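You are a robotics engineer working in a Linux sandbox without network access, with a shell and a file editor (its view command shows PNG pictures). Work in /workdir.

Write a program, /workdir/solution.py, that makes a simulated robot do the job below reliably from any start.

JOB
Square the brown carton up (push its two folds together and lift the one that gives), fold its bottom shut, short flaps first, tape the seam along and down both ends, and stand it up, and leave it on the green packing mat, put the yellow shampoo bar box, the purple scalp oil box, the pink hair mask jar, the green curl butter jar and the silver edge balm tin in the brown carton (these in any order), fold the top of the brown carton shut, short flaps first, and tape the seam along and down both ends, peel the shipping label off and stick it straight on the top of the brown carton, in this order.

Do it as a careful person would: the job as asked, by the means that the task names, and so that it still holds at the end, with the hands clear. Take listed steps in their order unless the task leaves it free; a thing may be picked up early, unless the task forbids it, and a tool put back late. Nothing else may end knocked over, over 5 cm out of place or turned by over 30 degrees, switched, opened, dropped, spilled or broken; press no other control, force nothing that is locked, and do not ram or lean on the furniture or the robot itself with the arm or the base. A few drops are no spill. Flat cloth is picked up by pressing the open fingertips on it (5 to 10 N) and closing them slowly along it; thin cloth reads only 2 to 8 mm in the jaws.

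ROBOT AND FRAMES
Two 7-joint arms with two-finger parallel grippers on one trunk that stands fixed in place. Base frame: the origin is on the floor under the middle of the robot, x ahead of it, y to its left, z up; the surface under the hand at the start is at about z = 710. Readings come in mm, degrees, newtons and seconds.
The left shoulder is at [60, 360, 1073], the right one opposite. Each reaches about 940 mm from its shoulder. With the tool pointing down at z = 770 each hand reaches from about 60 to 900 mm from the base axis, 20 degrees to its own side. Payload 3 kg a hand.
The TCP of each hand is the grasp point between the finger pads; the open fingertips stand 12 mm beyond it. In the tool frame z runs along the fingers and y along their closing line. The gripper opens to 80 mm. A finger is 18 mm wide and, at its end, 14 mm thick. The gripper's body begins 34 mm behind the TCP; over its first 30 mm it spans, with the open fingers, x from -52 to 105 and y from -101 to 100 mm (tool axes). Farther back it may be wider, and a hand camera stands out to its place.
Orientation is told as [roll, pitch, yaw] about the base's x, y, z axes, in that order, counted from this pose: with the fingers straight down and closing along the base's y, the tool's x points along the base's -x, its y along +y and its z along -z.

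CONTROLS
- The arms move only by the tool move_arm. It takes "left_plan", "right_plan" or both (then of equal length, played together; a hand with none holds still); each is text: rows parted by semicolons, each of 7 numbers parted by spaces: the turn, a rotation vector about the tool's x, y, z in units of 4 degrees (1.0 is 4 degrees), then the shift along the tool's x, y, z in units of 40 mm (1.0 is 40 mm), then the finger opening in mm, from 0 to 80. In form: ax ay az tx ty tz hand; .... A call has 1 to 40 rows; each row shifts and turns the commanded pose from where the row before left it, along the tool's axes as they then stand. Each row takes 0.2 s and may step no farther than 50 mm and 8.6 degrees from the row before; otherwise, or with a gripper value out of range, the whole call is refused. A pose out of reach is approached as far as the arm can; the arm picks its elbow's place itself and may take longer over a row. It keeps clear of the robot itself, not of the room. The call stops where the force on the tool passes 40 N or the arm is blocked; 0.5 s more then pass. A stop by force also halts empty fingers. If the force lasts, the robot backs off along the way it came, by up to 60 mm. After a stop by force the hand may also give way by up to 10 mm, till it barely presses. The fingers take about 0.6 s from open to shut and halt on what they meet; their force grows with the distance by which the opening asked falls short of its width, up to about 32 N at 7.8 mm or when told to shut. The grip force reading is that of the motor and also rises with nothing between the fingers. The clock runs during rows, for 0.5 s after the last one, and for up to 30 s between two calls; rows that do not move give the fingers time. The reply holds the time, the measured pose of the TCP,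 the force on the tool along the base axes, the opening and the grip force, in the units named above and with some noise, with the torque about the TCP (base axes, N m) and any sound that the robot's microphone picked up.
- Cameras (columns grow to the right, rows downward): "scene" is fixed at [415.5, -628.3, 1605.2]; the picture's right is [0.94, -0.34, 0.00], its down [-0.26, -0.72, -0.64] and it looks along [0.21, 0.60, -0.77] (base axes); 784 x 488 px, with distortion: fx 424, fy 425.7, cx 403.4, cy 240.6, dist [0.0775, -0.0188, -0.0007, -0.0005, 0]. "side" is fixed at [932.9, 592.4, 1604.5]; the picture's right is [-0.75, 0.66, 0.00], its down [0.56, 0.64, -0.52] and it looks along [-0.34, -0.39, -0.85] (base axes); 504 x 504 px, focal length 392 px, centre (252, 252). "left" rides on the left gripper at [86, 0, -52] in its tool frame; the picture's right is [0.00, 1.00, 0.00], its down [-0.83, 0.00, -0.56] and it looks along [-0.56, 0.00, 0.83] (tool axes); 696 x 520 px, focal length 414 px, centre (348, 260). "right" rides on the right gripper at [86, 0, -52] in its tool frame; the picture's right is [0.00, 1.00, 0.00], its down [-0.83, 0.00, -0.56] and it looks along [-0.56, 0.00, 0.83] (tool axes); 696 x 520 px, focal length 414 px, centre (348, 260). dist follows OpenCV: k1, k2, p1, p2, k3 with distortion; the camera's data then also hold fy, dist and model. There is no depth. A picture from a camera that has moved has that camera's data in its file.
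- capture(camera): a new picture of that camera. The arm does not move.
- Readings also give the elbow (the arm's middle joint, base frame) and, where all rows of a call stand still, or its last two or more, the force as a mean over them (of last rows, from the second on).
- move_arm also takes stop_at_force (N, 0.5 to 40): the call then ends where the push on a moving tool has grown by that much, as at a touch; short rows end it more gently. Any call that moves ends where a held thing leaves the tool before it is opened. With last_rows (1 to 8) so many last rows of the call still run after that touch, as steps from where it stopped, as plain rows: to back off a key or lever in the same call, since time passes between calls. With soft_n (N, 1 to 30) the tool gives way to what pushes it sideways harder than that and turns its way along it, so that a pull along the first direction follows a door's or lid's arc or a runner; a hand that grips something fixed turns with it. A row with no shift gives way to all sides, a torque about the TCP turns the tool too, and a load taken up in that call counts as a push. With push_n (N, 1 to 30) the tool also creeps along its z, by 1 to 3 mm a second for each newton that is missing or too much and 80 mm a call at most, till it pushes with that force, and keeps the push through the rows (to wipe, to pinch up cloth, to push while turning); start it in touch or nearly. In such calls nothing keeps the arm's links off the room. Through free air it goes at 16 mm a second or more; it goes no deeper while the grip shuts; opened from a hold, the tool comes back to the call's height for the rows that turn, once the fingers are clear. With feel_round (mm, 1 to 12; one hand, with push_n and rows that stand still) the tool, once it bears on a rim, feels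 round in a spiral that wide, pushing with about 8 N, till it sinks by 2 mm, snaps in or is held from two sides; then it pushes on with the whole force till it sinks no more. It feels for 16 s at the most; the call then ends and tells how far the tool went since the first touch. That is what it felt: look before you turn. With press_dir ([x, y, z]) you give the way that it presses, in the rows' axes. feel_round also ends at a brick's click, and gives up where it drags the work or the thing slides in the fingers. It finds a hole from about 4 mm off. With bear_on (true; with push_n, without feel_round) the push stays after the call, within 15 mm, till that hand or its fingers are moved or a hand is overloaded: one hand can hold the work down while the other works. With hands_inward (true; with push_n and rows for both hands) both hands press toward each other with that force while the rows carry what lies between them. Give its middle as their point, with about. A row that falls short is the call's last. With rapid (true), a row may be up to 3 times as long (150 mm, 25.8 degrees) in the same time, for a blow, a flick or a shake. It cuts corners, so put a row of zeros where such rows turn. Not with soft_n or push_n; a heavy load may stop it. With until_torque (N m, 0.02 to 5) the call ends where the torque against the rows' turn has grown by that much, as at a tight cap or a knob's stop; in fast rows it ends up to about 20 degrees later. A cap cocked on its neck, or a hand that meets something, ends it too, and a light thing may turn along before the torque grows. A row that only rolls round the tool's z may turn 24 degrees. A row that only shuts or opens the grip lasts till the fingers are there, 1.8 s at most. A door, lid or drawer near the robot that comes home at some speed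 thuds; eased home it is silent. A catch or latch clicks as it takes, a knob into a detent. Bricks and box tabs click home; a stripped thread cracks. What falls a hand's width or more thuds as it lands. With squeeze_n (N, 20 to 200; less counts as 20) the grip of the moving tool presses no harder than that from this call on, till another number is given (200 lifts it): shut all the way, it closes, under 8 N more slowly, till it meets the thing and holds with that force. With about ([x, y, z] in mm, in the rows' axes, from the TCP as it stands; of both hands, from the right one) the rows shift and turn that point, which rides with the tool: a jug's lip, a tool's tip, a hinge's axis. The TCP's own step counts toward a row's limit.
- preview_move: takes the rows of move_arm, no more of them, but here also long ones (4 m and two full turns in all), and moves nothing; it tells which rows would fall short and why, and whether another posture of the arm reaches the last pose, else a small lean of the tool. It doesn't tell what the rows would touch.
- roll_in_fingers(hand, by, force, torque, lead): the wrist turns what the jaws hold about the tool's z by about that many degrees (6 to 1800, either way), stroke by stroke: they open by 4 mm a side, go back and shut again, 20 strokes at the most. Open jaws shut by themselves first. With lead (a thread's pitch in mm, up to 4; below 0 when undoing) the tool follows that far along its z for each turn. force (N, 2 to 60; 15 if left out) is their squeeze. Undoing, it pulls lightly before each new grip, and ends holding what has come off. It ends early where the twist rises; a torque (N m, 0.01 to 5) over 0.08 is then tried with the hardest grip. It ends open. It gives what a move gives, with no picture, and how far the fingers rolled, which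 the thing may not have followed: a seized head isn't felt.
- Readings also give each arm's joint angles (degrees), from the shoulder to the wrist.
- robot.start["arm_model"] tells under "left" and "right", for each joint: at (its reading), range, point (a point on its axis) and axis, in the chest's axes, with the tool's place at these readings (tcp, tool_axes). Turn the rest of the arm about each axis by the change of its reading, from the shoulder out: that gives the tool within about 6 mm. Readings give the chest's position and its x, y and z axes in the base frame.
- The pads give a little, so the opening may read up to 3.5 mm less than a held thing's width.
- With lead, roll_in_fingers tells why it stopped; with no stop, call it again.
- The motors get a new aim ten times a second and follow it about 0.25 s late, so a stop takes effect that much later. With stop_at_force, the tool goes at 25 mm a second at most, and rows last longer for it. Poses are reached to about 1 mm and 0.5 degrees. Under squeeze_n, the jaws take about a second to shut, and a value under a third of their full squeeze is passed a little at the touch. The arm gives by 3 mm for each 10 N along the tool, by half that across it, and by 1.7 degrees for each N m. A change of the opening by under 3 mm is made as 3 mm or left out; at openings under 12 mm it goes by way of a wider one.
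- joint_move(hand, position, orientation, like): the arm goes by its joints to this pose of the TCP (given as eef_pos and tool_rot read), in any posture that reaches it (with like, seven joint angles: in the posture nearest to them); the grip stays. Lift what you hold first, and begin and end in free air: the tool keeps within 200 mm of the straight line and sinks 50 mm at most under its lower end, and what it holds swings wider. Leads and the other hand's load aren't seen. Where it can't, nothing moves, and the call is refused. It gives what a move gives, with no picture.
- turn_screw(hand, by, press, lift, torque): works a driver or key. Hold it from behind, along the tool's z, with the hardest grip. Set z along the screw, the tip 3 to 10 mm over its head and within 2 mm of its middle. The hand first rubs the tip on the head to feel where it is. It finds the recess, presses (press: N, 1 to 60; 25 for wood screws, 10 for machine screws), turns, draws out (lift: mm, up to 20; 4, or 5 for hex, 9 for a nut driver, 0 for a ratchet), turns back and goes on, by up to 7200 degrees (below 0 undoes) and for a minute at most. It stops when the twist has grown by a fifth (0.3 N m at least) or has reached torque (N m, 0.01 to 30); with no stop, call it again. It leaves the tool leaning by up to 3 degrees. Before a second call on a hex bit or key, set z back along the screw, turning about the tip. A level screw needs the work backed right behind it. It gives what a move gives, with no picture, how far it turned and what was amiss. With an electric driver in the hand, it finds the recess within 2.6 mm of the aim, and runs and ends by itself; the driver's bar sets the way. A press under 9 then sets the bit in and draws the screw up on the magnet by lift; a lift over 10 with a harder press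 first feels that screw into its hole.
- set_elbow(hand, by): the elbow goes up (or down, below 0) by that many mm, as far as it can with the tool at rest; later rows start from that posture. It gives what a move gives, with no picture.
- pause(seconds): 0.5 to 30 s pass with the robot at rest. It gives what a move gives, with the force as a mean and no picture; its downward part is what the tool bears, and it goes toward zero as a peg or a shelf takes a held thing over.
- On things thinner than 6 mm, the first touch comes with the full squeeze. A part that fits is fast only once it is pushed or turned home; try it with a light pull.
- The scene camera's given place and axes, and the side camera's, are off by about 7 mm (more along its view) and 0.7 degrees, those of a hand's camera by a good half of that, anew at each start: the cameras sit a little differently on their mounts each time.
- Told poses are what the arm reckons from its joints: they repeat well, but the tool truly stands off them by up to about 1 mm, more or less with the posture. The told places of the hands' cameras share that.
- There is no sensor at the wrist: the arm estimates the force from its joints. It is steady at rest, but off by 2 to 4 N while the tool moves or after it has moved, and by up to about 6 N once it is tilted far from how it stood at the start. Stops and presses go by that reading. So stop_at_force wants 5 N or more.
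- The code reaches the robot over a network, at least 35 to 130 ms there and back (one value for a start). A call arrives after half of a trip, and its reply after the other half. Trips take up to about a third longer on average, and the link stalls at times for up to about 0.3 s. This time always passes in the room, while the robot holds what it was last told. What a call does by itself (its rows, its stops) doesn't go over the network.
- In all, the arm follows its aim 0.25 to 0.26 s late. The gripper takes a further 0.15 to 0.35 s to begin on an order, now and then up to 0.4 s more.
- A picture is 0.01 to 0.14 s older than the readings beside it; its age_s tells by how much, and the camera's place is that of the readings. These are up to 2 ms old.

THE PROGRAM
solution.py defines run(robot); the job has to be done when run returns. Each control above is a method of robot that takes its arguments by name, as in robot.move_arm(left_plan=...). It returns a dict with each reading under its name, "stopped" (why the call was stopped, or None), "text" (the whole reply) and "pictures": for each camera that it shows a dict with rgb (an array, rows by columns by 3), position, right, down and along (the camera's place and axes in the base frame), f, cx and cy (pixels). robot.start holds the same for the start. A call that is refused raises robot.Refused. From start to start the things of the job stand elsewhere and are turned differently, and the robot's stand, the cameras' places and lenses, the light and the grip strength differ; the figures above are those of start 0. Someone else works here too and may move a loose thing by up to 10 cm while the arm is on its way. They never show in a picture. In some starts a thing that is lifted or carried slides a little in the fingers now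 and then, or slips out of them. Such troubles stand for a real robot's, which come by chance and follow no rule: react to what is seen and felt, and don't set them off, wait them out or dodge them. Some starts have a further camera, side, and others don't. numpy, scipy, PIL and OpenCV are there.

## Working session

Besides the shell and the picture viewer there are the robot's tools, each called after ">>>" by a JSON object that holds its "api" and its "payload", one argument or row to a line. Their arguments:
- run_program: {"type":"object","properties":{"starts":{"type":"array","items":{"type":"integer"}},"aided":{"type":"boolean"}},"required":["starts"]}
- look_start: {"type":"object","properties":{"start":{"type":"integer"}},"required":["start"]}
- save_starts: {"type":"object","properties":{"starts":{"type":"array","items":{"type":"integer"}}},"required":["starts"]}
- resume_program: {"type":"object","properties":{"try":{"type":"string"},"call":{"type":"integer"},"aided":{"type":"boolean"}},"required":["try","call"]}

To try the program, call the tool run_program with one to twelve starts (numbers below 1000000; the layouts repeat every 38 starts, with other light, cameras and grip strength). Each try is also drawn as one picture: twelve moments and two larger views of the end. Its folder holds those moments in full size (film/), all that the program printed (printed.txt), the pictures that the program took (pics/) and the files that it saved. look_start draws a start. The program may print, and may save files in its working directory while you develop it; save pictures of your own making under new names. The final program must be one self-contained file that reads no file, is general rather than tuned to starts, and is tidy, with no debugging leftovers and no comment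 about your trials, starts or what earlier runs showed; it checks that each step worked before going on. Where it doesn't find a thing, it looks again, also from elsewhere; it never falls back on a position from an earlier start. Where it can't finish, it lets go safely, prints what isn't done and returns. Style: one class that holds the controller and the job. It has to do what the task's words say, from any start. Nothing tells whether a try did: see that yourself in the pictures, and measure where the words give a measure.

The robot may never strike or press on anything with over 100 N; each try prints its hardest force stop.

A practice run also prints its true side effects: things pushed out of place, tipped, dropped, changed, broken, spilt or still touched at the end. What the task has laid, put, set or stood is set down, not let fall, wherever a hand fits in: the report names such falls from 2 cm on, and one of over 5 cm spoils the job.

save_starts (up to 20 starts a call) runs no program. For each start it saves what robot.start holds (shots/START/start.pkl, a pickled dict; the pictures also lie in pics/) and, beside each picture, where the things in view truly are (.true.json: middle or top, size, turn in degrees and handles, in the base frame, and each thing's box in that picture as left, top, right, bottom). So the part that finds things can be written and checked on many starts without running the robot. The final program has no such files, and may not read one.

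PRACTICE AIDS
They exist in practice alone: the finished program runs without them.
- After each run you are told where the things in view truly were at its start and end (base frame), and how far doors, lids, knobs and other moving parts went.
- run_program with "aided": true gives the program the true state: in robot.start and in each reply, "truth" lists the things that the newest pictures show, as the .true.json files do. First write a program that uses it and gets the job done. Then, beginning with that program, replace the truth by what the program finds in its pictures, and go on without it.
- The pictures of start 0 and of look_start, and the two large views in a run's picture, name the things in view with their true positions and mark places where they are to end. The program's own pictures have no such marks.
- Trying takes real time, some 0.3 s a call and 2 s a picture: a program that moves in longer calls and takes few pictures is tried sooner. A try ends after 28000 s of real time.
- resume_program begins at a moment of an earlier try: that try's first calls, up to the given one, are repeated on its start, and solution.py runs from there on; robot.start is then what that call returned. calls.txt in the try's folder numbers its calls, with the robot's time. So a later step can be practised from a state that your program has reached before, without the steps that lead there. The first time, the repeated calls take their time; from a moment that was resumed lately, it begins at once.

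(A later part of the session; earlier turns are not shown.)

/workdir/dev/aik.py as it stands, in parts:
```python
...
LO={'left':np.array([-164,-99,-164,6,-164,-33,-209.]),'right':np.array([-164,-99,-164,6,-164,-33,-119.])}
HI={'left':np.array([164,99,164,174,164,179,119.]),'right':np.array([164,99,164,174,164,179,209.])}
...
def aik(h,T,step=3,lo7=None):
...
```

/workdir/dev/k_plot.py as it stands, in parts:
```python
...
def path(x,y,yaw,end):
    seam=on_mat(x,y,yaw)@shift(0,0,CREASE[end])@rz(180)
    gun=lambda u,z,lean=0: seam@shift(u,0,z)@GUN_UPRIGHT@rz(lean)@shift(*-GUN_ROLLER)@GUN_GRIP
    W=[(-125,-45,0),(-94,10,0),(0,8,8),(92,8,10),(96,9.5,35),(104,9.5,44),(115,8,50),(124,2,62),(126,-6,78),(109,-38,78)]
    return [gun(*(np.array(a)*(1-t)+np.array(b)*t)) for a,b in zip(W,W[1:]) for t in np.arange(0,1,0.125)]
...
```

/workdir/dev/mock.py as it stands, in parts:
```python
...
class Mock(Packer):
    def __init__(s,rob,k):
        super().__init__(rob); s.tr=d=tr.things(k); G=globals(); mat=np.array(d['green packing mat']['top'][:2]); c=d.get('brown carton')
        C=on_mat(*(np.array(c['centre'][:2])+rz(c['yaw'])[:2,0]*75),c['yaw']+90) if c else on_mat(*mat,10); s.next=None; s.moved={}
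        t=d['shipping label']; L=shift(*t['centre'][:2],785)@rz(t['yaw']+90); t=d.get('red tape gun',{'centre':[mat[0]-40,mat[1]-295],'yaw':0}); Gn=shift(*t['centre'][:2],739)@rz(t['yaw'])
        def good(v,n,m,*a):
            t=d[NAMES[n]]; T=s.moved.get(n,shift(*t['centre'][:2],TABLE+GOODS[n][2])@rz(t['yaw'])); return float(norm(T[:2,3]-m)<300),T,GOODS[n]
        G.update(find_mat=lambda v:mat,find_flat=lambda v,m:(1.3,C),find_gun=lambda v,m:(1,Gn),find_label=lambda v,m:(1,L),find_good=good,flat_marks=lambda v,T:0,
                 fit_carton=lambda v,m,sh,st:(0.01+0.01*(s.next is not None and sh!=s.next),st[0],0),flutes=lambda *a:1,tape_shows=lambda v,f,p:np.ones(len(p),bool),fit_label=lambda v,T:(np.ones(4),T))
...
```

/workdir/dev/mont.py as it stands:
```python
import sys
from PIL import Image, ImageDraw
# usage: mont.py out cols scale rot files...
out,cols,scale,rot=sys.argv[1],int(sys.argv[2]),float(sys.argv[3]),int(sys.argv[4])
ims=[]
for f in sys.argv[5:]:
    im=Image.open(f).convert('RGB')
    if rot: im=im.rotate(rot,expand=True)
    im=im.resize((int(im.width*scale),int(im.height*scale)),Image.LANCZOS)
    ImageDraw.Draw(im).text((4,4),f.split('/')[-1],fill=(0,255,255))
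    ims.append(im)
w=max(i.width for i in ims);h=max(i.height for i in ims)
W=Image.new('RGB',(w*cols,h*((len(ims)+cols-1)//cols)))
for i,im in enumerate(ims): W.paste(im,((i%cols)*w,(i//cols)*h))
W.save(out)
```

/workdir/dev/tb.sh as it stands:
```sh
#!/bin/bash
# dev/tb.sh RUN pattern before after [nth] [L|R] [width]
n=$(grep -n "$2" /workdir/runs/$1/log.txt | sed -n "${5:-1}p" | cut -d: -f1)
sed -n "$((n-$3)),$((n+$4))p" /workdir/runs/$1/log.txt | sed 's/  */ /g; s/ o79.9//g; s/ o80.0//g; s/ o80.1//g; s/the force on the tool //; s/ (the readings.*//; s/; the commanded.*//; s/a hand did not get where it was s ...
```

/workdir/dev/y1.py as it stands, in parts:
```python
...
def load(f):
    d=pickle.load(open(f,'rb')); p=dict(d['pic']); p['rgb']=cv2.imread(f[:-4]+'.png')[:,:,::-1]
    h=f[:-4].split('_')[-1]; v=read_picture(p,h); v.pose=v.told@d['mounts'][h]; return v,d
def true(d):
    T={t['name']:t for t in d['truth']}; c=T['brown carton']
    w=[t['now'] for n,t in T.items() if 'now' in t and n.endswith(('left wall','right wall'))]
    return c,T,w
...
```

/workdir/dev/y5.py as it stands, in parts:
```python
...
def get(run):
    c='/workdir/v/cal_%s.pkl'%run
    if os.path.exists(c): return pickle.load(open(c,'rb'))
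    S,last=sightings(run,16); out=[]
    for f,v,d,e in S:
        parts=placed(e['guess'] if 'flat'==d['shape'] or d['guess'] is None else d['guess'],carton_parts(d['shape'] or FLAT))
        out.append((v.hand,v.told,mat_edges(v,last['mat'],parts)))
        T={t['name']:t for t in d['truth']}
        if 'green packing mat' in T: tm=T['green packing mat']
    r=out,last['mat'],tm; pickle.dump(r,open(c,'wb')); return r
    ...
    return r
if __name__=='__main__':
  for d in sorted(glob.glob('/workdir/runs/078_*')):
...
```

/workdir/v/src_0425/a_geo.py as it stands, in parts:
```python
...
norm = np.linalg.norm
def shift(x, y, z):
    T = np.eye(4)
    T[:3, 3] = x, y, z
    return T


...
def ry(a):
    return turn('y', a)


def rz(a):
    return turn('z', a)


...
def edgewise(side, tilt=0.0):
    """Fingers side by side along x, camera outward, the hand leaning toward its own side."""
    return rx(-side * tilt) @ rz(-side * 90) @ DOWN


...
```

View /workdir/v/m.png

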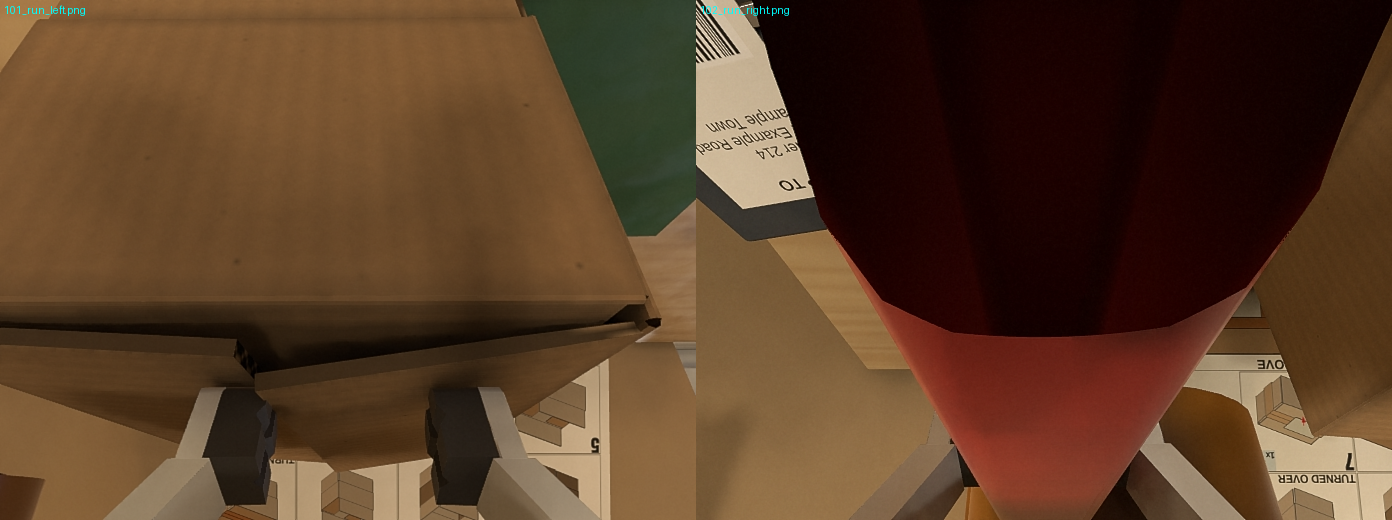

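```bash
cd /workdir && cat dev/k_tape.py dev/aik.py dev/x2.py; grep -A1 "out of reach\|short" runs/078_start115/log.txt | grep " q " | head; grep " q " runs/078_start122/log.txt runs/078_start125/log.txt runs/078_start118/log.txt runs/078_start129/log.txt | cut -c1-140
```

```text
import sys; sys.path.insert(0,'/workdir/dev')
exec(open('/workdir/src/a_geo.py').read())
import aik
def paths(x,y,yaw,end):
    seam=on_mat(x,y,yaw)@shift(0,0,CREASE[end])@rz(180)
    gun=lambda u,z,lean=0: seam@shift(u,0,z)@GUN_UPRIGHT@rz(lean)@shift(*-GUN_ROLLER)@GUN_GRIP
    return [gun(-135,-40),gun(-125,-45),gun(-122,18)],[gun(115,8,50),gun(124,2,62),gun(126,-6,78),gun(114,-6,78),gun(109,-38,78),gun(113,-40,48)]
def mg(T):
    Q,m=aik.aik('right',T,2); k=(np.abs(Q[:,0])<100)&(np.abs(Q[:,2])<110)
    if not k.any(): return -1,0
    i=m[k].argmax(); q=Q[k][i]; lo=aik.LO['right'].copy(); lo[3]=27
    return m[k][i],np.minimum(q-lo,aik.HI['right']-q).argmin()+1
for x in (600,640,672,690):
  for y in (-100,-75,-60,-45,-25,25,75):
    o=''
    for yaw in (6,0,-4,-8):
        r=[[min(mg(T) for T in p) for p in paths(x,y,yaw,e)] for e in ('bottom','top')]
        o+=' | far %2d(q%d) near %2d(q%d)'%(*min(r[0][0],r[1][0]),*min(r[0][1],r[1][1]))
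    print(x,'%4d'%y,o)
import numpy as np
LO={'left':np.array([-164,-99,-164,6,-164,-33,-209.]),'right':np.array([-164,-99,-164,6,-164,-33,-119.])}
HI={'left':np.array([164,99,164,174,164,179,119.]),'right':np.array([164,99,164,174,164,179,209.])}
SH={'left':np.array([60,360,1073.2]),'right':np.array([60,-360,1073.2])}
def dot(a,b): return (a*b).sum(-1)
def ang(a,b,n): return np.degrees(np.arctan2(dot(np.cross(a,b),n),dot(a,b)))
def aik(h,T,step=3,lo7=None):
    q7=np.arange(LO[h][6],HI[h][6],step); c,s=np.cos(np.radians(q7))[:,None],np.sin(np.radians(q7))[:,None]
    x,y,z=T[:3,0],T[:3,1],T[:3,2]
    e=-c*x-s*y; a6=-s*x+c*y
    W=T[:3,3]-207*z-88*e; d=SH[h]-W; L=np.linalg.norm(d,axis=1); d=d/L[:,None]
    A,B=326.6,392.8
    with np.errstate(invalid='ignore'):
        gam=np.arccos((B*B+L*L-A*A)/(2*B*L))+np.arctan2(82.5,384)
        q4=np.pi-np.arccos((A*A+B*B-L*L)/(2*A*B))+np.arctan2(82.5,384)+np.arctan2(82.5,316)
        p,r=-d@z,-dot(d,e); base=np.arctan2(r,p); off=np.arccos(np.cos(gam)/np.hypot(p,r))
    out=[]
    for sg in (1,-1):
        q6=(base+sg*off+np.pi/2)%(2*np.pi)-np.pi/2
        f=np.cos(q6)[:,None]*z+np.sin(q6)[:,None]*e
        a4=np.cross(f,d); a4/=np.linalg.norm(a4,axis=1)[:,None]
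        q5=ang(a4,a6,-f)
        u=np.cos(q4)[:,None]*f-np.sin(q4)[:,None]*np.cross(a4,f)
        for s2 in (1,-1):
            q2=s2*np.arccos(u[:,2]); q1=-np.arctan2(s2*u[:,1],s2*u[:,0])
            a2=np.c_[np.sin(q1),np.cos(q1),0*q1]
            out.append(np.c_[np.degrees(q1),np.degrees(q2),ang(a2,a4,-u),np.degrees(q4),q5,np.degrees(q6),q7])
    Q=np.vstack(out); Q=Q[~np.isnan(Q).any(1)]
    lo=LO[h].copy(); lo[3]=27
    m=np.minimum(Q-lo,HI[h]-Q).min(1)
    return Q[m>0],m[m>0]
def best(h,path,jump=30,ok=None):
    """max-min joint margin over continuous branches; returns margin, q list"""
    prev=None; hist=[]
    for T in path:
        Q,m=aik(h,T)
        k=(np.abs(Q[:,0])<100)&(np.abs(Q[:,2])<110) if len(Q) else np.zeros(0,bool)
        if ok is not None and len(Q): k&=ok(Q)
        Q,m=Q[k],m[k]
        if not len(Q): return -1-len(hist),None
        if prev is None: sc=m; arg=None
        else:
            D=np.abs(Q[:,None]-prev[0][None]); D[:,:,[0,2]]*=0.6; D=D.max(2)
            S=np.where(D<jump,np.minimum(prev[1][None],m[:,None])-D*1e-3+1e-3*(prev[1][None]+m[:,None]),-99)
            arg=S.argmax(1); sc=S.max(1)
            if sc.max()<-5: return -1-len(hist),None
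        prev=(Q,sc); hist.append((Q,arg))
    i=prev[1].argmax(); val=prev[1][i]; qs=[]
    for Q,arg in hist[::-1]:
        qs.append(Q[i]); i=arg[i] if arg is not None else 0
    return val,np.array(qs[::-1])
def rd(h,q): return q*np.array([-1,1,-1,1,-1,1,-1]) if h=='right' else q
def rows_of(b, poses):
    P = [b.aim['right']] + poses
    return '; '.join(b.row(P[i], P[i + 1], 80) for i in range(len(poses)))
def run(robot):
    b = Aided(robot); b.travel(b.parking(1)); out = open('out.txt', 'w')
    def q(): return r1(b.now['right_joint angles']) + 'e%d' % b.now['right_elbow'][2]
    for x, y, yaw, end, fix in [(620, 75, 4, 'top', 0), (620, 75, 4, 'top', 1), (620, 75, 4, 'top', 2), (650, 70, -4, 'bottom', 0), (650, 70, -4, 'bottom', 2), (620, -65, 0, 'bottom', 2), (620, -65, 5, 'top', 2)]:
        b.carton = on_mat(x, y, yaw); seam = b.carton @ shift(0, 0, CREASE[end]) @ rz(180)
        def gun(u, z, lean=0.0): return seam @ shift(u, 0, z) @ GUN_UPRIGHT @ rz(lean) @ shift(*-GUN_ROLLER) @ GUN_GRIP
        b.travel(right=b.viewpoint(-1)); b.move(right=shift(640, y - 220, 930) @ GUN_GRIP)
        b.move(right=[shift(0, -220, 0) @ gun(-135, 0), gun(-135, -40)], step=25)
        for z in (-45, -30, -12):
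            for u in (-125, -107, -125): b.move(right=gun(u, z), step=25)
        b.move(right=[gun(-122, 28), gun(-96, 28)], step=15, rest=2)
        print((x, y, yaw, end, fix), q(), file=out)
        if fix == 1: b.note(robot.set_elbow(hand='right', by=300)); print('   elbow', q(), file=out)
        W = [[(-94, 10)], [(-70, 8, 8), (0, 8, 8)], [(92, 8, 10)], [(96, 9.5, 35)], [(104, 9.5, 44), (115, 8, 50), (124, 2, 62)], [(126, -6, 78)], [(114, -6, 78), (109, -38, 78)], [(113, -40, 36)]]
        r = robot.preview_move(right_plan=rows_of(b, [gun(*w) for way in W for w in way])); print('   PRE', r['text'][:200], file=out)
        for i, way in enumerate(W):
            ok = b.move(right=[gun(*w) for w in way], step=6 if i < 4 else 8, swing=3)
            if i > 0: print('   ', way[-1], ok, q(), file=out, flush=True)
            if fix == 2 and i == 2:
                T = b.tool('right'); b.note(robot.set_elbow(hand='right', by=300)); print('   elbow', q(), r1(b.tool('right')[:3, 3] - T[:3, 3], 1), b.now['text'][-120:].replace('\n', ' '), file=out)
            if not ok: break
        b.move(right=[raised(b.aim['right'], 50), shift(30, -190, 0) @ gun(130, 30, 20)], step=25)
      q [-12,43,37,93,1,47,-84] [-14,16,65,139,164,47,-72]
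      q [15,37,4,92,29,52,-101] [116,11,-64,138,164,47,-42]
      q [1,23,-1,95,27,69,-112] [130,-63,-90,103,164,-33,-85]
      q [0,21,-1,95,26,71,-111] [128,-70,-97,105,164,-33,-103]
runs/078_start122/log.txt:      q [35,34,-14,111,56,37,-108] [-40,85,79,155,0,-33,38]
runs/078_start122/log.txt:      q [35,34,-14,111,56,37,-108] [-41,85,78,158,-3,-33,40]
runs/078_start122/log.txt:      q [37,35,-17,110,57,39,-109] [-38,82,78,153,-5,-33,47]
runs/078_start122/log.txt:      q [37,35,-17,110,57,39,-109] [-39,81,79,156,-5,-33,48]
runs/078_start122/log.txt:      q [42,36,-22,110,60,41,-111] [-38,82,80,152,-2,-33,46]
runs/078_start122/log.txt:      q [42,36,-22,110,60,41,-111] [-37,81,79,153,-4,-34,48]
runs/078_start125/log.txt:      q [-13,44,39,93,-2,47,-83] [9,6,43,140,163,47,-60]
runs/078_start125/log.txt:      q [-6,55,34,83,2,51,-98] [30,38,10,105,-90,35,30]
runs/078_start118/log.txt:      q [36,43,-14,114,42,25,-102] [16,39,-4,120,-13,24,-64]
runs/078_start118/log.txt:      q [-57,-29,50,144,26,58,-115] [109,-32,-139,162,2,-33,-130]
runs/078_start118/log.txt:      q [-56,-28,49,144,25,58,-115] [110,-32,-140,162,0,-33,-128]
runs/078_start118/log.txt:      q [-55,-28,48,144,24,58,-114] [112,-30,-143,162,-2,-33,-126]
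runs/078_start129/log.txt:      q [-10,-19,5,145,2,53,-97] [-12,31,6,147,-2,-33,-95]
runs/078_start129/log.txt:      q [-9,-18,3,145,1,54,-96] [-12,31,7,147,-1,-33,-96]
runs/078_start129/log.txt:      q [-8,-21,3,142,1,58,-96] [-33,1,18,153,-45,-11,-58]
runs/078_start129/log.txt:      q [-8,-21,3,142,1,58,-96] [-34,0,18,152,-52,-11,-51]
runs/078_start129/log.txt:      q [-7,-18,2,145,1,53,-96] [-13,30,8,148,0,-33,-97]
```

```bash
cd /workdir && cat runs/079_start0/out.txt | cut -c1-110 | head -64; python dev/k_tape.py | grep " 75 \|  25 "
```

```text
(620, 75, 4, 'top', 0) [16,49,10,69,75,63,68]e1217
   PRE every row is in reach
    (0, 8, 8) True [13,29,16,103,88,54,43]e1311
    (92, 8, 10) True [13,16,20,122,98,52,33]e1354
    (96, 9.5, 35) True [15,7,23,138,119,51,-6]e1378
    (124, 2, 62) True [19,7,25,152,142,63,-53]e1377
    (126, -6, 78) True [21,19,23,154,146,76,-80]e1345
    (109, -38, 78) True [22,27,19,150,143,78,-82]e1320
    (113, -40, 36) True [16,12,22,140,124,54,-16]e1366
(620, 75, 4, 'top', 1) [8,50,22,69,66,57,70]e1216
   elbow [8,50,22,69,66,57,70]e1216
   PRE every row is in reach
    (0, 8, 8) True [3,31,28,103,83,50,43]e1305
    (92, 8, 10) True [1,18,33,122,96,49,32]e1352
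    (96, 9.5, 35) True [3,8,36,138,120,50,-7]e1377
    (124, 2, 62) True [7,9,37,152,143,62,-55]e1374
    (126, -6, 78) True [10,22,33,154,144,73,-83]e1341
    (109, -38, 78) True [11,30,29,149,141,74,-86]e1311
    (113, -40, 36) True [4,14,35,139,124,51,-18]e1363
(620, 75, 4, 'top', 2) [3,52,32,70,59,54,71]e1210
   PRE every row is in reach
    (0, 8, 8) True [-8,35,43,104,77,42,44]e1296
    (92, 8, 10) True [-14,22,50,122,93,42,32]e1345
   elbow [-7,20,42,122,95,46,32]e1349 [-0.1,0.0,0.4] as the arm can: row 1 chest position: [0.0, 0.0, 1073.2] 
    (96, 9.5, 35) True [-6,9,45,137,119,48,-8]e1375
    (124, 2, 62) True [-1,11,46,151,142,60,-56]e1372
    (126, -6, 78) True [3,24,40,153,144,71,-86]e1336
    (109, -38, 78) True [4,32,35,148,140,72,-89]e1305
    (113, -40, 36) True [-4,16,43,139,124,49,-20]e1359
(650, 70, -4, 'bottom', 0) [1,47,33,70,59,48,78]e1238
   PRE every row is in reach
    (0, 8, 8) True [-9,29,44,102,79,37,52]e1319
    (92, 8, 10) True [-13,15,51,118,98,38,40]e1364
    (96, 9.5, 35) True [-11,3,54,131,126,39,0]e1385
    (124, 2, 62) True [-7,0,57,146,155,50,-49]e1388
    (126, -6, 78) True [-7,14,57,149,160,61,-82]e1368
    (109, -38, 78) True [-4,23,51,146,156,63,-88]e1342
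    (113, -40, 36) True [-22,12,65,133,132,37,-16]e1374
(650, 70, -4, 'bottom', 2) [-4,50,42,70,52,45,80]e1229
   PRE every row is in reach
    (0, 8, 8) True [-18,35,57,102,72,31,54]e1305
    (92, 8, 10) True [-29,26,71,118,91,28,39]e1347
   elbow [-17,17,55,118,97,36,39]e1361 [0.0,0.1,0.1]  row 1 chest position: [-0.1, 0.1, 1073.2] chest axes: [[
    (96, 9.5, 35) True [-16,3,58,131,126,38,0]e1386
    (124, 2, 62) True [-11,0,62,145,155,50,-49]e1389
    (126, -6, 78) True [-8,15,58,149,161,61,-84]e1367
    (109, -38, 78) True [-5,24,52,146,156,62,-89]e1340
    (113, -40, 36) True [-24,14,68,133,133,36,-18]e1371
(620, -65, 0, 'bottom', 2) [-26,41,50,88,52,54,72]e1275
   PRE every row is in reach
    (0, 8, 8) True [-44,24,66,118,72,48,49]e1347
    (92, 8, 10) True [-58,-11,73,136,98,72,40]e1387
   elbow [-10,-3,27,135,93,64,40]e1393 [0.2,-0.1,-0.2] as the arm can: row 1 chest position: [0.0, 0.0, 1073.2
    (96, 9.5, 35) True [-5,-18,28,153,110,63,8]e1396
    (124, 2, 62) True [0,-25,36,171,136,69,-31]e1386
    (126, -6, 78) True [-3,-12,40,174,144,79,-64]e1395
    (109, -38, 78) True [-8,3,37,169,137,79,-74]e1385
    (113, -40, 36) True [-7,-13,32,156,116,64,-2]e1397
(620, -65, 5, 'top', 2) [-11,43,31,84,61,63,63]e1254
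   PRE every row is in reach
    (0, 8, 8) True [-20,25,37,115,76,58,40]e1330
    (92, 8, 10) True [-24,9,40,134,88,62,30]e1374
   elbow [-24,9,40,134,88,62,30]e1375 [-0.3,0.1,0.1] as the arm can: row 1 chest position: [0.0, 0.0, 1073.2] 
    (96, 9.5, 35) True [-22,-5,41,152,106,67,-4]e1393
600   25  | far 37(q4) near 18(q4) | far 45(q4) near 16(q4) | far 49(q2) near  9(q5) | far 51(q2) near  0(q5)
600   75  | far 30(q4) near 21(q4) | far 39(q2) near 11(q5) | far 44(q4) near  3(q5) | far 48(q7) near -1(q0)
640   25  | far 15(q4) near 22(q4) | far 30(q4) near 20(q4) | far 36(q4) near 14(q5) | far 41(q4) near  6(q5)
640   75  | far -1(q0) near 26(q4) | far 21(q2) near 16(q5) | far 29(q4) near  8(q5) | far 36(q4) near  1(q5)
672   25  | far -1(q0) near 25(q4) | far -1(q0) near 24(q4) | far 21(q2) near 17(q5) | far 29(q4) near  9(q5)
672   75  | far -1(q0) near 30(q4) | far -1(q0) near 19(q5) | far -1(q0) near 11(q5) | far 20(q4) near  4(q5)
690   25  | far -1(q0) near 27(q4) | far -1(q0) near 27(q5) | far -1(q0) near 19(q5) | far 19(q4) near 11(q5)
690   75  | far -1(q0) near 32(q2) | far -1(q0) near 22(q5) | far -1(q0) near 13(q5) | far -1(q0) near  5(q5)
```

```bash
cd /workdir && cat > dev/k_lab.py <<'E'
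import sys,json,glob; sys.path.insert(0,'/workdir/dev')
exec(open('/workdir/src/a_geo.py').read())
import aik
def things(s):
    T={}
    for f in glob.glob('/workdir/shots/%d/pics/*.true.json'%s):
        j=json.load(open(f)); j=j if isinstance(j,list) else j.get('things',j)
        for t in j: T[t['name']]=t
    return T
def mg(T,nat=True):
    Q,m=aik.aik('right',T,2); k=(np.abs(Q[:,0])<60)&(np.abs(Q[:,2])<(30 if nat else 110))&(np.abs(Q[:,4])<120)
    if not k.any(): return -1,0
    i=m[k].argmax(); q=Q[k][i]; lo=aik.LO['right'].copy(); lo[3]=27
    return m[k][i],np.minimum(q-lo,aik.HI['right']-q).argmin()+1
if __name__=='__main__':
  for s in range(38):
    T=things(s); l=T.get('shipping label'); m=T['green packing mat']['top']; g=T.get('red tape gun')
    if not l: print(s,'no label'); continue
    feed=shift(*l['centre'])@rz(l['yaw']+90)
    o=''
    for steep in (55,60,63,66,70):
        tip=lambda x,z,op=0: feed@shift(x,0,z)@ry(steep-90)@shift(op/2,0,12)@edgewise(-1)
        o+=' %3d(q%d)'%min(mg(p) for p in (tip(-68,100,40),tip(-68,-16,40),tip(-35,23,0),tip(0,170)))
    print(s,m[:2],'gun',g and g['centre'][:2],g and g['yaw'],'lab',l['centre'][:2],l['yaw']+90,'d%d'%norm(np.array(l['centre'][:2])-[60,-360]),o)
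E
python dev/k_lab.py | sed 's/\.0//g'
```

```text
0 [660, 55] gun [620, -250] 0 lab [706, -417] -5 d648    7(q6)  37(q6)  39(q6)  41(q6)  43(q4)
1 [760, 155] gun None None lab [651, -298] -9 d594    4(q6)  36(q4)  36(q4)  35(q4)  35(q4)
2 [610, 105] gun [555, -192] -3 lab [611, -358] -6 d551   -1(q0)   4(q6)   9(q6)  25(q4)  25(q4)
3 [610, 105] gun [615, -194] -8 lab [552, -367] -2 d492   -1(q0)  -1(q0)   1(q6)   6(q6)  13(q4)
4 [610, -45] gun [598, -348] 1 lab [511, -519] -1 d478   -1(q0)   0(q6)   5(q6)   9(q6)  15(q4)
5 [660, 55] gun None None lab [718, -403] 12 d659   12(q6)  33(q6)  33(q6)  38(q6)  46(q6)
6 [610, 5] gun [566, -275] -1 lab [503, -446] 11 d451   -1(q0)  -1(q0)   3(q6)   8(q6)  12(q4)
7 [710, 105] gun None None lab [662, -341] -7 d602    3(q6)  38(q4)  36(q4)  35(q4)  35(q4)
8 [610, 155] gun [631, -138] 2 lab [507, -291] -1 d452   -1(q0)  -1(q0)  -1(q0)   3(q6)  10(q4)
9 [660, 105] gun [777, -197] -3 lab [618, -364] 0 d558   -1(q0)   4(q6)   9(q6)  25(q4)  25(q4)
10 [610, 5] gun None None lab [662, -464] -2 d610    3(q6)  11(q6)  36(q6)  37(q4)  37(q4)
11 [710, 155] gun None None lab [641, -317] 2 d582   -1(q0)   7(q6)  32(q4)  30(q4)  30(q4)
12 [610, 5] gun None None lab [594, -446] -8 d540   -1(q0)   2(q6)   7(q6)  21(q4)  22(q4)
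13 [610, 105] gun [629, -190] 0 lab [590, -347] 12 d530   -1(q0)   3(q6)   7(q6)  12(q6)  21(q4)
14 [660, 55] gun [679, -240] 0 lab [658, -404] 16 d599    8(q6)  15(q6)  31(q6)  32(q6)  37(q4)
15 [610, 55] gun None None lab [634, -396] 0 d575   -1(q0)   6(q6)  14(q7)  27(q6)  29(q4)
16 [660, 55] gun [679, -240] 0 lab [526, -409] 27 d468   -1(q0)   9(q6)  13(q6)  16(q6)  14(q6)
17 [610, 5] gun [586, -288] 1 lab [501, -436] -14 d447   -1(q0)  -1(q0)  -1(q0)   1(q6)   8(q4)
18 [660, 55] gun [683, -226] 1 lab [735, -401] -15 d676   40(q6)  39(q6)  45(q6)  46(q6)  51(q4)
19 [610, 5] gun [628, -290] 0 lab [624, -432] 1 d568   -1(q0)   6(q6)  11(q6)  29(q4)  29(q4)
20 [710, 105] gun [743, -204] 5 lab [561, -364] 0 d501   -1(q0)  -1(q0)   2(q6)   8(q6)  14(q4)
21 [610, -45] gun [668, -351] 0 lab [622, -507] -2 d580    2(q6)   9(q6)  14(q6)  32(q4)  32(q4)
22 [610, 5] gun None None lab [545, -449] 16 d493    1(q6)   7(q6)  11(q6)  15(q6)  18(q4)
23 [660, 155] gun [746, -137] -1 lab [574, -307] -9 d516   -1(q0)   3(q6)   7(q6)  21(q4)  20(q4)
24 [610, 5] gun None None lab [565, -456] 12 d514    0(q6)   7(q6)  10(q6)  15(q6)  21(q4)
25 [610, 5] gun [593, -283] 3 lab [607, -440] -4 d552   -1(q0)   4(q6)   9(q6)  25(q4)  24(q4)
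26 [660, 105] gun [660, -200] 0 lab [575, -348] 3 d515   -1(q0)  -1(q0)   4(q6)   9(q6)  -1(q0)
27 [660, 155] gun None None lab [592, -295] -5 d535   -1(q0)  -1(q0)  -1(q0)  -1(q0)  -1(q0)
28 [660, 55] gun [669, -239] 0 lab [479, -404] -4 d421   -1(q0)  -1(q0)  -1(q0)  -1(q0)   4(q4)
29 [660, 5] gun [693, -294] 3 lab [612, -440] -1 d557   -1(q0)   5(q6)  10(q6)  27(q4)  26(q4)
30 [610, -45] gun [569, -335] -1 lab [465, -497] 14 d427   -1(q0)   1(q6)   6(q6)  10(q6)  10(q4)
31 [660, 55] gun None None lab [692, -395] -16 d632    8(q6)  41(q6)  36(q6)  38(q6)  42(q4)
32 [610, 5] gun [568, -317] 1 lab [669, -474] 1 d619    6(q6)  13(q6)  34(q6)  32(q6)  39(q4)
33 [610, 55] gun None None lab [491, -393] -21 d432   -1(q0)  -1(q0)  -1(q0)   3(q6)   8(q4)
34 [610, 55] gun [582, -247] -1 lab [476, -404] 12 d418   -1(q0)  -1(q0)  -1(q0)   2(q6)   6(q4)
35 [610, 5] gun [634, -293] 2 lab [693, -454] 5 d639    9(q6)  31(q6)  31(q6)  37(q6)  44(q4)
36 [610, 105] gun [535, -186] -5 lab [635, -351] 9 d575   -1(q0)   7(q6)  12(q6)  30(q4)  30(q4)
37 [660, 5] gun [683, -294] -1 lab [671, -444] -3 d616    3(q6)  14(q7)  35(q6)  37(q6)  37(q4)
```

```bash
cd /workdir && for s in 125 127; do dev/tb.sh 078_start$s "TROUBLE.*stick_label" 5 10 1 X 260 | sed 's/C\[[^L]*//'; done; echo; dev/tb.sh 078_start121 "stick_label:1488" 3 6 1 X 260 | sed 's/C\[[^L]*//'
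```

```text
 916 #446 stick_label:1484 [480,398,1031] F[0,-1,0] M0.39 o8.6 | [632,-317,964] F[-1,0,0] M-0.4 o0.4 LAB[661,-316,913] y-88 t62 
 920 #447 stick_label:1485 [480,398,1031] F[0,-1,0] M0.35 o8.6 | [653,49,924] F[-1,-1,1] M-0.38 o0.4 LAB[689,45,877] y-97 t55 
 925 #448 stick_label:1486 [480,398,1031] F[0,-1,0] M0.15 o8.6 | [619,52,845] F[2,-1,2] M-0.36 o0.4 LAB[672,46,830] y-97 t0 
 929 #449 stick_label:1488 [712,54,832] F[1,-1,2] M0.19 o8.6 | [618,52,845] F[1,1,2] M-0.25 o0.4 LAB[671,47,830] y-97 t0 stopped in row 19 (left hand): passed its limit at 40 N
 q [-6,55,34,83,2,51,-98] [30,38,10,105,-90,35,30]
TROUBLE  (stopped in row 19 (left hand): passed its limit at 40 N
 931 #450 draw_clear:775 [712,54,832] F[1,-1,1] M0.26 o38.6 | [618,52,846] F[1,-2,3] M-0.27 o29.6 LAB[666,46,825] y-97 t1 
 932 #451 draw_clear:776 [717,68,858] F[2,-2,0] M0.22 o38.6 | [597,54,866] F[-1,-2,0] M-0.45 o30.4 LAB[665,47,817] y-97 t0 
 934 #452 draw_clear:777 [717,68,990] F[1,-2,1] M0.15 o38.6 | [596,55,990] F[0,0,0] M-0.38 o30.4 LAB[665,47,817] y-97 t0 
 936 #453 step_back:803 [641,315,1031] F[1,-2,1] M0.12 o79.6 | [637,-155,1031] F[1,-1,0] M-0.03 o79.6 LAB[665,47,817] y-97 t0 
LOOK 83 ('top', 90, 90) [669,79] -7.1 skew -4 off [-2,0] -0 LAB[665,47,817] y-97 t0
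 940 #456 label_is_on:1502 [641,315,1031] F[1,-2,1] M0.2 o79.6 | [615,63,984] F[1,-1,2] M-0.06 o79.6 LAB[665,47,817] y-97 t0 
 941 #458 step_back:802 [641,315,1031] F[1,-2,1] M0.21 o79.6 | [616,64,989] F[0,-1,1] M-0.07 o79.6 LAB[665,47,817] y-97 t0 
 944 #459 step_back:803 [640,315,1031] F[1,-2,2] M0.1 o79.6 | [636,-156,1030] F[0,-2,1] M-0.12 o79.6 LAB[665,47,817] y-97 t0 
 948 #460 push_onto_mat:1519 [640,315,1031] F[1,-2,1] M0.07 o79.6 | [536,95,892] F[0,-1,1] M-0.19 o79.6 LAB[665,47,817] y-97 t0 
 950 #461 push_onto_mat:1520 [640,315,1031] F[1,-2,1] M0.09 o79.6 | [537,95,802] F[0,-2,2] M-0.07 o79.6 LAB[665,47,817] y-97 t0 
 877 #443 stick_label:1484 [481,400,1028] F[0,0,0] M0.08 o8.2 | [586,-346,965] F[-2,-1,2] M-0.19 o0.2 LAB[615,-342,913] y-78 t63 
 882 #444 stick_label:1485 [481,400,1028] F[0,2,1] M0.04 o8.2 | [612,11,924] F[-1,-1,4] M-0.13 o0.2 LAB[648,12,877] y-85 t56 
 886 #445 stick_label:1486 [481,400,1028] F[-1,1,2] M-0.08 o8.2 | [577,8,846] F[-2,-3,4] M-0.17 o0.2 LAB[630,10,830] y-85 t0 
 891 #446 stick_label:1488 [667,26,832] F[-2,1,0] M-0.19 o8.2 | [577,8,846] F[-2,-2,3] M-0.17 o0.2 LAB[630,9,830] y-85 t0 stopped in row 19 (left hand): passed its limit at 40 N
 q [40,44,-19,95,59,51,-116] [-17,48,58,120,-120,52,25]
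TROUBLE  (stopped in row 19 (left hand): passed its limit at 40 N
 892 #447 draw_clear:775 [667,26,832] F[-1,1,-1] M-0.03 o38.2 | [577,8,846] F[-2,-1,4] M-0.09 o30.2 LAB[624,9,825] y-85 t0 
 894 #448 draw_clear:776 [668,41,857] F[-1,2,-1] M0.0 o38.2 | [556,6,867] F[0,-2,2] M-0.03 o30.4 LAB[622,9,817] y-85 t0 
 895 #449 draw_clear:777 [669,41,990] F[-1,1,-1] M0.11 o38.2 | [556,7,990] F[-2,-2,3] M-0.18 o30.4 LAB[622,9,817] y-85 t0 
 897 #450 step_back:803 [591,278,1030] F[-2,0,1] M-0.28 o79.6 | [592,-189,1032] F[-2,-1,1] M-0.23 o79.6 LAB[622,9,817] y-85 t0 
 899 #451 step_back:803 [592,278,1030] F[-2,0,1] M-0.13 o79.6 | [592,-192,1030] F[-2,0,2] M-0.31 o79.6 LAB[622,9,817] y-85 t0 
LOOK 87 ('top', 90, 90) [618,43] 4.7 skew -2 off [-4,0] 0 LAB[622,9,817] y-85 t0
 902 #454 label_is_on:1502 [592,278,1030] F[-1,-1,-1] M-0.14 o79.6 | [587,43,986] F[0,-1,2] M0.2 o79.6 LAB[622,9,817] y-85 t0 
 903 #456 step_back:802 [592,278,1030] F[-1,-1,-1] M-0.13 o79.6 | [587,43,991] F[-1,0,1] M0.21 o79.6 LAB[622,9,817] y-85 t0 
 906 #457 step_back:803 [588,278,1031] F[-2,1,1] M-0.02 o79.6 | [588,-192,1029] F[1,0,2] M-0.06 o79.6 LAB[622,9,817] y-85 t0 
 907 #458 step_back:803 [588,278,1031] F[-2,2,-1] M-0.19 o79.6 | [588,-192,1030] F[-1,0,2] M-0.17 o79.6 LAB[622,9,817] y-85 t0 

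 772 #386 stick_label:1484 [476,397,1029] F[0,-1,1] M0.24 o8.4 | [655,-342,964] F[-1,1,1] M0.18 o0.4 LAB[683,-344,913] y-97 t63 
 776 #387 stick_label:1485 [476,397,1029] F[0,-1,0] M0.25 o8.4 | [645,6,925] F[-1,1,2] M0.3 o0.4 LAB[680,5,878] y-93 t56 
 781 #388 stick_label:1486 [476,397,1029] F[0,-1,0] M0.21 o8.4 | [610,7,846] F[0,-1,3] M0.21 o0.4 LAB[663,5,831] y-93 t1 
 785 #389 stick_label:1488 [702,16,832] F[-3,0,9] M0.22 o8.7 | [610,6,846] F[1,0,0] M0.03 o0.4 LAB[663,5,831] y-93 t2 
 787 #390 bear_down:719 [702,16,832] F[-11,1,23] M0.29 o8.4 | [610,6,845] F[1,-1,-2] M0.27 o0.4 LAB[663,5,830] y-93 t0 
 788 #391 bear_down:725 [702,16,832] F[-8,1,21] M0.27 o8.4 | [610,6,845] F[1,-2,-2] M0.29 o0.4 LAB[663,5,830] y-93 t0 
 790 #392 bear_down:725 [702,16,832] F[-7,-1,18] M0.19 o8.4 | [610,7,845] F[2,-2,-2] M0.35 o0.4 LAB[663,5,830] y-93 t0 
 791 #393 stick_label:1490 [704,16,832] F[-3,0,17] M0.22 o8.4 | [615,6,852] F[0,0,1] M0.2 o16.3 LAB[664,5,830] y-93 t0 
 793 #394 stick_label:1491 [704,16,832] F[-3,0,17] M0.22 o8.4 | [583,8,852] F[0,2,0] M0.08 o16.3 LAB[659,6,818] y-93 t0 
 795 #395 stick_label:1492 [704,16,832] F[-3,0,17] M0.23 o8.4 | [572,-192,1022] F[-1,1,2] M0.26 o16.3 LAB[659,6,818] y-93 t0 
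```

```bash
cd /workdir && grep "LOOK\|align_flat:97[02]\|TROUBLE" runs/078_start120/log.txt | head -44 | sed 's/  */ /g; s/ M[-0-9.]*//g; s/ o[0-9.]*//g; s/ [lr]w=2//g' | cut -c1-150
```

```text
LOOK 10 flat [433,-21] -135.0 skew 0ff [2,0] 0 C[487,-74,714] y135 t1
 34 #24 align_flat:970 [520,17,736] F[-2,1,10] | [496,-165,734] F[-3,0,7] C[487,-74,714] y135 t0 
 40 #25 align_flat:972 [636,92,736] F[-7,1,12] | [748,-54,734] F[-3,-1,7] C[677,4,714] y180 t0 
LOOK 12 flat [651,3] -90.0 skew 0ff [49,-2] 0 C[677,4,714] y180 t0
 51 #33 align_flat:970 [617,88,736] F[-4,2,10] | [687,-82,736] F[-5,0,8] C[677,4,714] y180 t0 
 55 #34 align_flat:972 [638,89,737] F[-8,4,13] | [571,-81,736] F[4,-2,10] C[624,-12,714] y136 t0 
LOOK 14 flat [567,42] 45.5 skew 0ff [-36,36] 0 C[622,-12,714] y135 t0
 65 #42 align_flat:970 [602,125,737] F[-6,1,11] | [532,-43,737] F[-3,-1,12] C[622,-12,714] y135 t0 
 68 #43 align_flat:972 [570,91,736] F[0,4,13] | [637,-78,737] F[-7,0,12] C[681,6,714] y179 t0 
LOOK 16 flat [651,6] -90.2 skew 0ff [49,0] -1 C[680,6,714] y179 t0
 79 #51 align_flat:970 [616,90,737] F[-4,1,10] | [687,-78,736] F[-3,-1,7] C[681,6,714] y179 t0 
 82 #52 align_flat:972 [638,89,737] F[-6,2,14] | [571,-80,736] F[6,-3,11] C[627,-15,714] y136 t0 
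LOOK 18 flat [569,40] 44.4 skew 0ff [-34,35] -0 C[623,-15,714] y135 t0
 93 #60 align_flat:970 [604,123,736] F[-6,2,12] | [534,-43,737] F[-3,-3,9] C[623,-15,714] y135 t0 
 96 #61 align_flat:972 [569,90,737] F[1,4,11] | [638,-77,737] F[-6,0,13] C[681,6,714] y180 t0 
LOOK 20 flat [572,5] -89.9 skew 0ff [-30,0] 0 C[681,6,714] y180 t0
 107 #69 align_flat:970 [537,89,736] F[-4,1,11] | [608,-78,737] F[-2,0,12] C[681,6,714] y180 t0 
 110 #70 align_flat:972 [638,88,737] F[-6,1,10] | [570,-78,737] F[2,-2,11] C[681,-71,714] y135 t0 
LOOK 22 flat [628,-19] 44.6 skew 0ff [26,-24] -0 C[680,-71,714] y135 t0
 123 #79 align_flat:970 [664,64,736] F[-5,1,10] | [593,-104,736] F[-4,-1,14] C[680,-71,714] y135 t0 
 126 #80 align_flat:972 [570,90,737] F[2,3,11] | [638,-81,737] F[-4,-2,11] C[678,3,714] y179 t0 
LOOK 24 flat [574,4] -90.0 skew 0ff [-28,-1] 0 C[677,4,714] y179 t0
 136 #88 align_flat:970 [539,87,737] F[-5,3,12] | [608,-81,737] F[-6,-2,14] C[677,4,714] y179 t0 
 140 #89 align_flat:972 [637,87,737] F[-6,0,10] | [570,-81,737] F[2,-3,13] C[678,-68,714] y135 t0 
TROUBLE the flat carton would not come into line [('erect', 1039), ('align_flat', 975)]
LOOK 26 flat [624,-15] 45.0 skew 0ff [22,-20] 0 C[677,-68,714] y135 t0
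LOOK 28 flat [624,-16] 45.2 skew 0ff [0,-1] 0 C[677,-68,714] y135 t0
 159 #104 align_flat:970 [660,66,737] F[-4,1,12] | [587,-100,737] F[-5,-2,13] C[677,-68,714] y135 t0 
 163 #105 align_flat:972 [573,89,737] F[2,4,12] | [639,-80,737] F[-6,-4,13] C[681,5,714] y179 t0 
LOOK 30 flat [570,6] -89.8 skew 0ff [-35,0] 0 C[680,6,714] y180 t0
 177 #114 align_flat:970 [535,88,737] F[-4,1,10] | [608,-79,737] F[-5,-2,12] C[680,6,714] y180 t0 
 180 #115 align_flat:972 [640,87,736] F[-6,2,12] | [575,-81,737] F[1,-5,12] C[687,-72,714] y135 t0 
LOOK 32 flat [633,-20] 45.1 skew 0ff [28,-25] 0 C[686,-72,714] y135 t0
 193 #123 align_flat:970 [669,62,737] F[-3,2,8] | [600,-104,737] F[-5,-3,11] C[686,-72,714] y135 t0 
 196 #124 align_flat:972 [573,87,737] F[3,0,10] | [642,-79,737] F[-8,-3,14] C[681,4,714] y180 t0 
LOOK 34 flat [652,5] -89.9 skew 0ff [46,0] 0 C[681,4,714] y180 t0
 207 #132 align_flat:970 [617,86,737] F[-4,1,7] | [689,-79,736] F[-4,0,6] C[681,4,714] y180 t0 
 211 #133 align_flat:972 [641,87,737] F[-5,1,11] | [576,-80,736] F[4,-4,11] C[629,-16,714] y136 t0 
LOOK 36 flat [573,39] 44.0 skew 0ff [-32,34] -1 C[626,-16,714] y135 t0
 223 #141 align_flat:970 [609,120,737] F[-3,3,6] | [540,-44,737] F[-2,-1,12] C[626,-16,714] y135 t0 
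 227 #142 align_flat:972 [572,86,737] F[0,3,10] | [642,-77,737] F[-7,0,11] C[682,4,714] y180 t0 
LOOK 38 flat [584,5] -90.6 skew 0ff [-21,0] 0 C[682,4,714] y-180 t0
 236 #150 align_flat:970 [549,86,737] F[-4,1,7] | [622,-78,737] F[-4,-1,9] C[682,4,714] y-180 t0 
 240 #151 align_flat:972 [640,86,737] F[-8,2,11] | [576,-80,737] F[3,-5,13] C[677,-63,714] y136 t0 
```

```bash
cd /workdir && python dev/mont.py v/m.png 3 0.66 0 runs/078_start120/00[24]_*.png runs/078_start120/01[2367]_*.png
```

```text
(no output)
```

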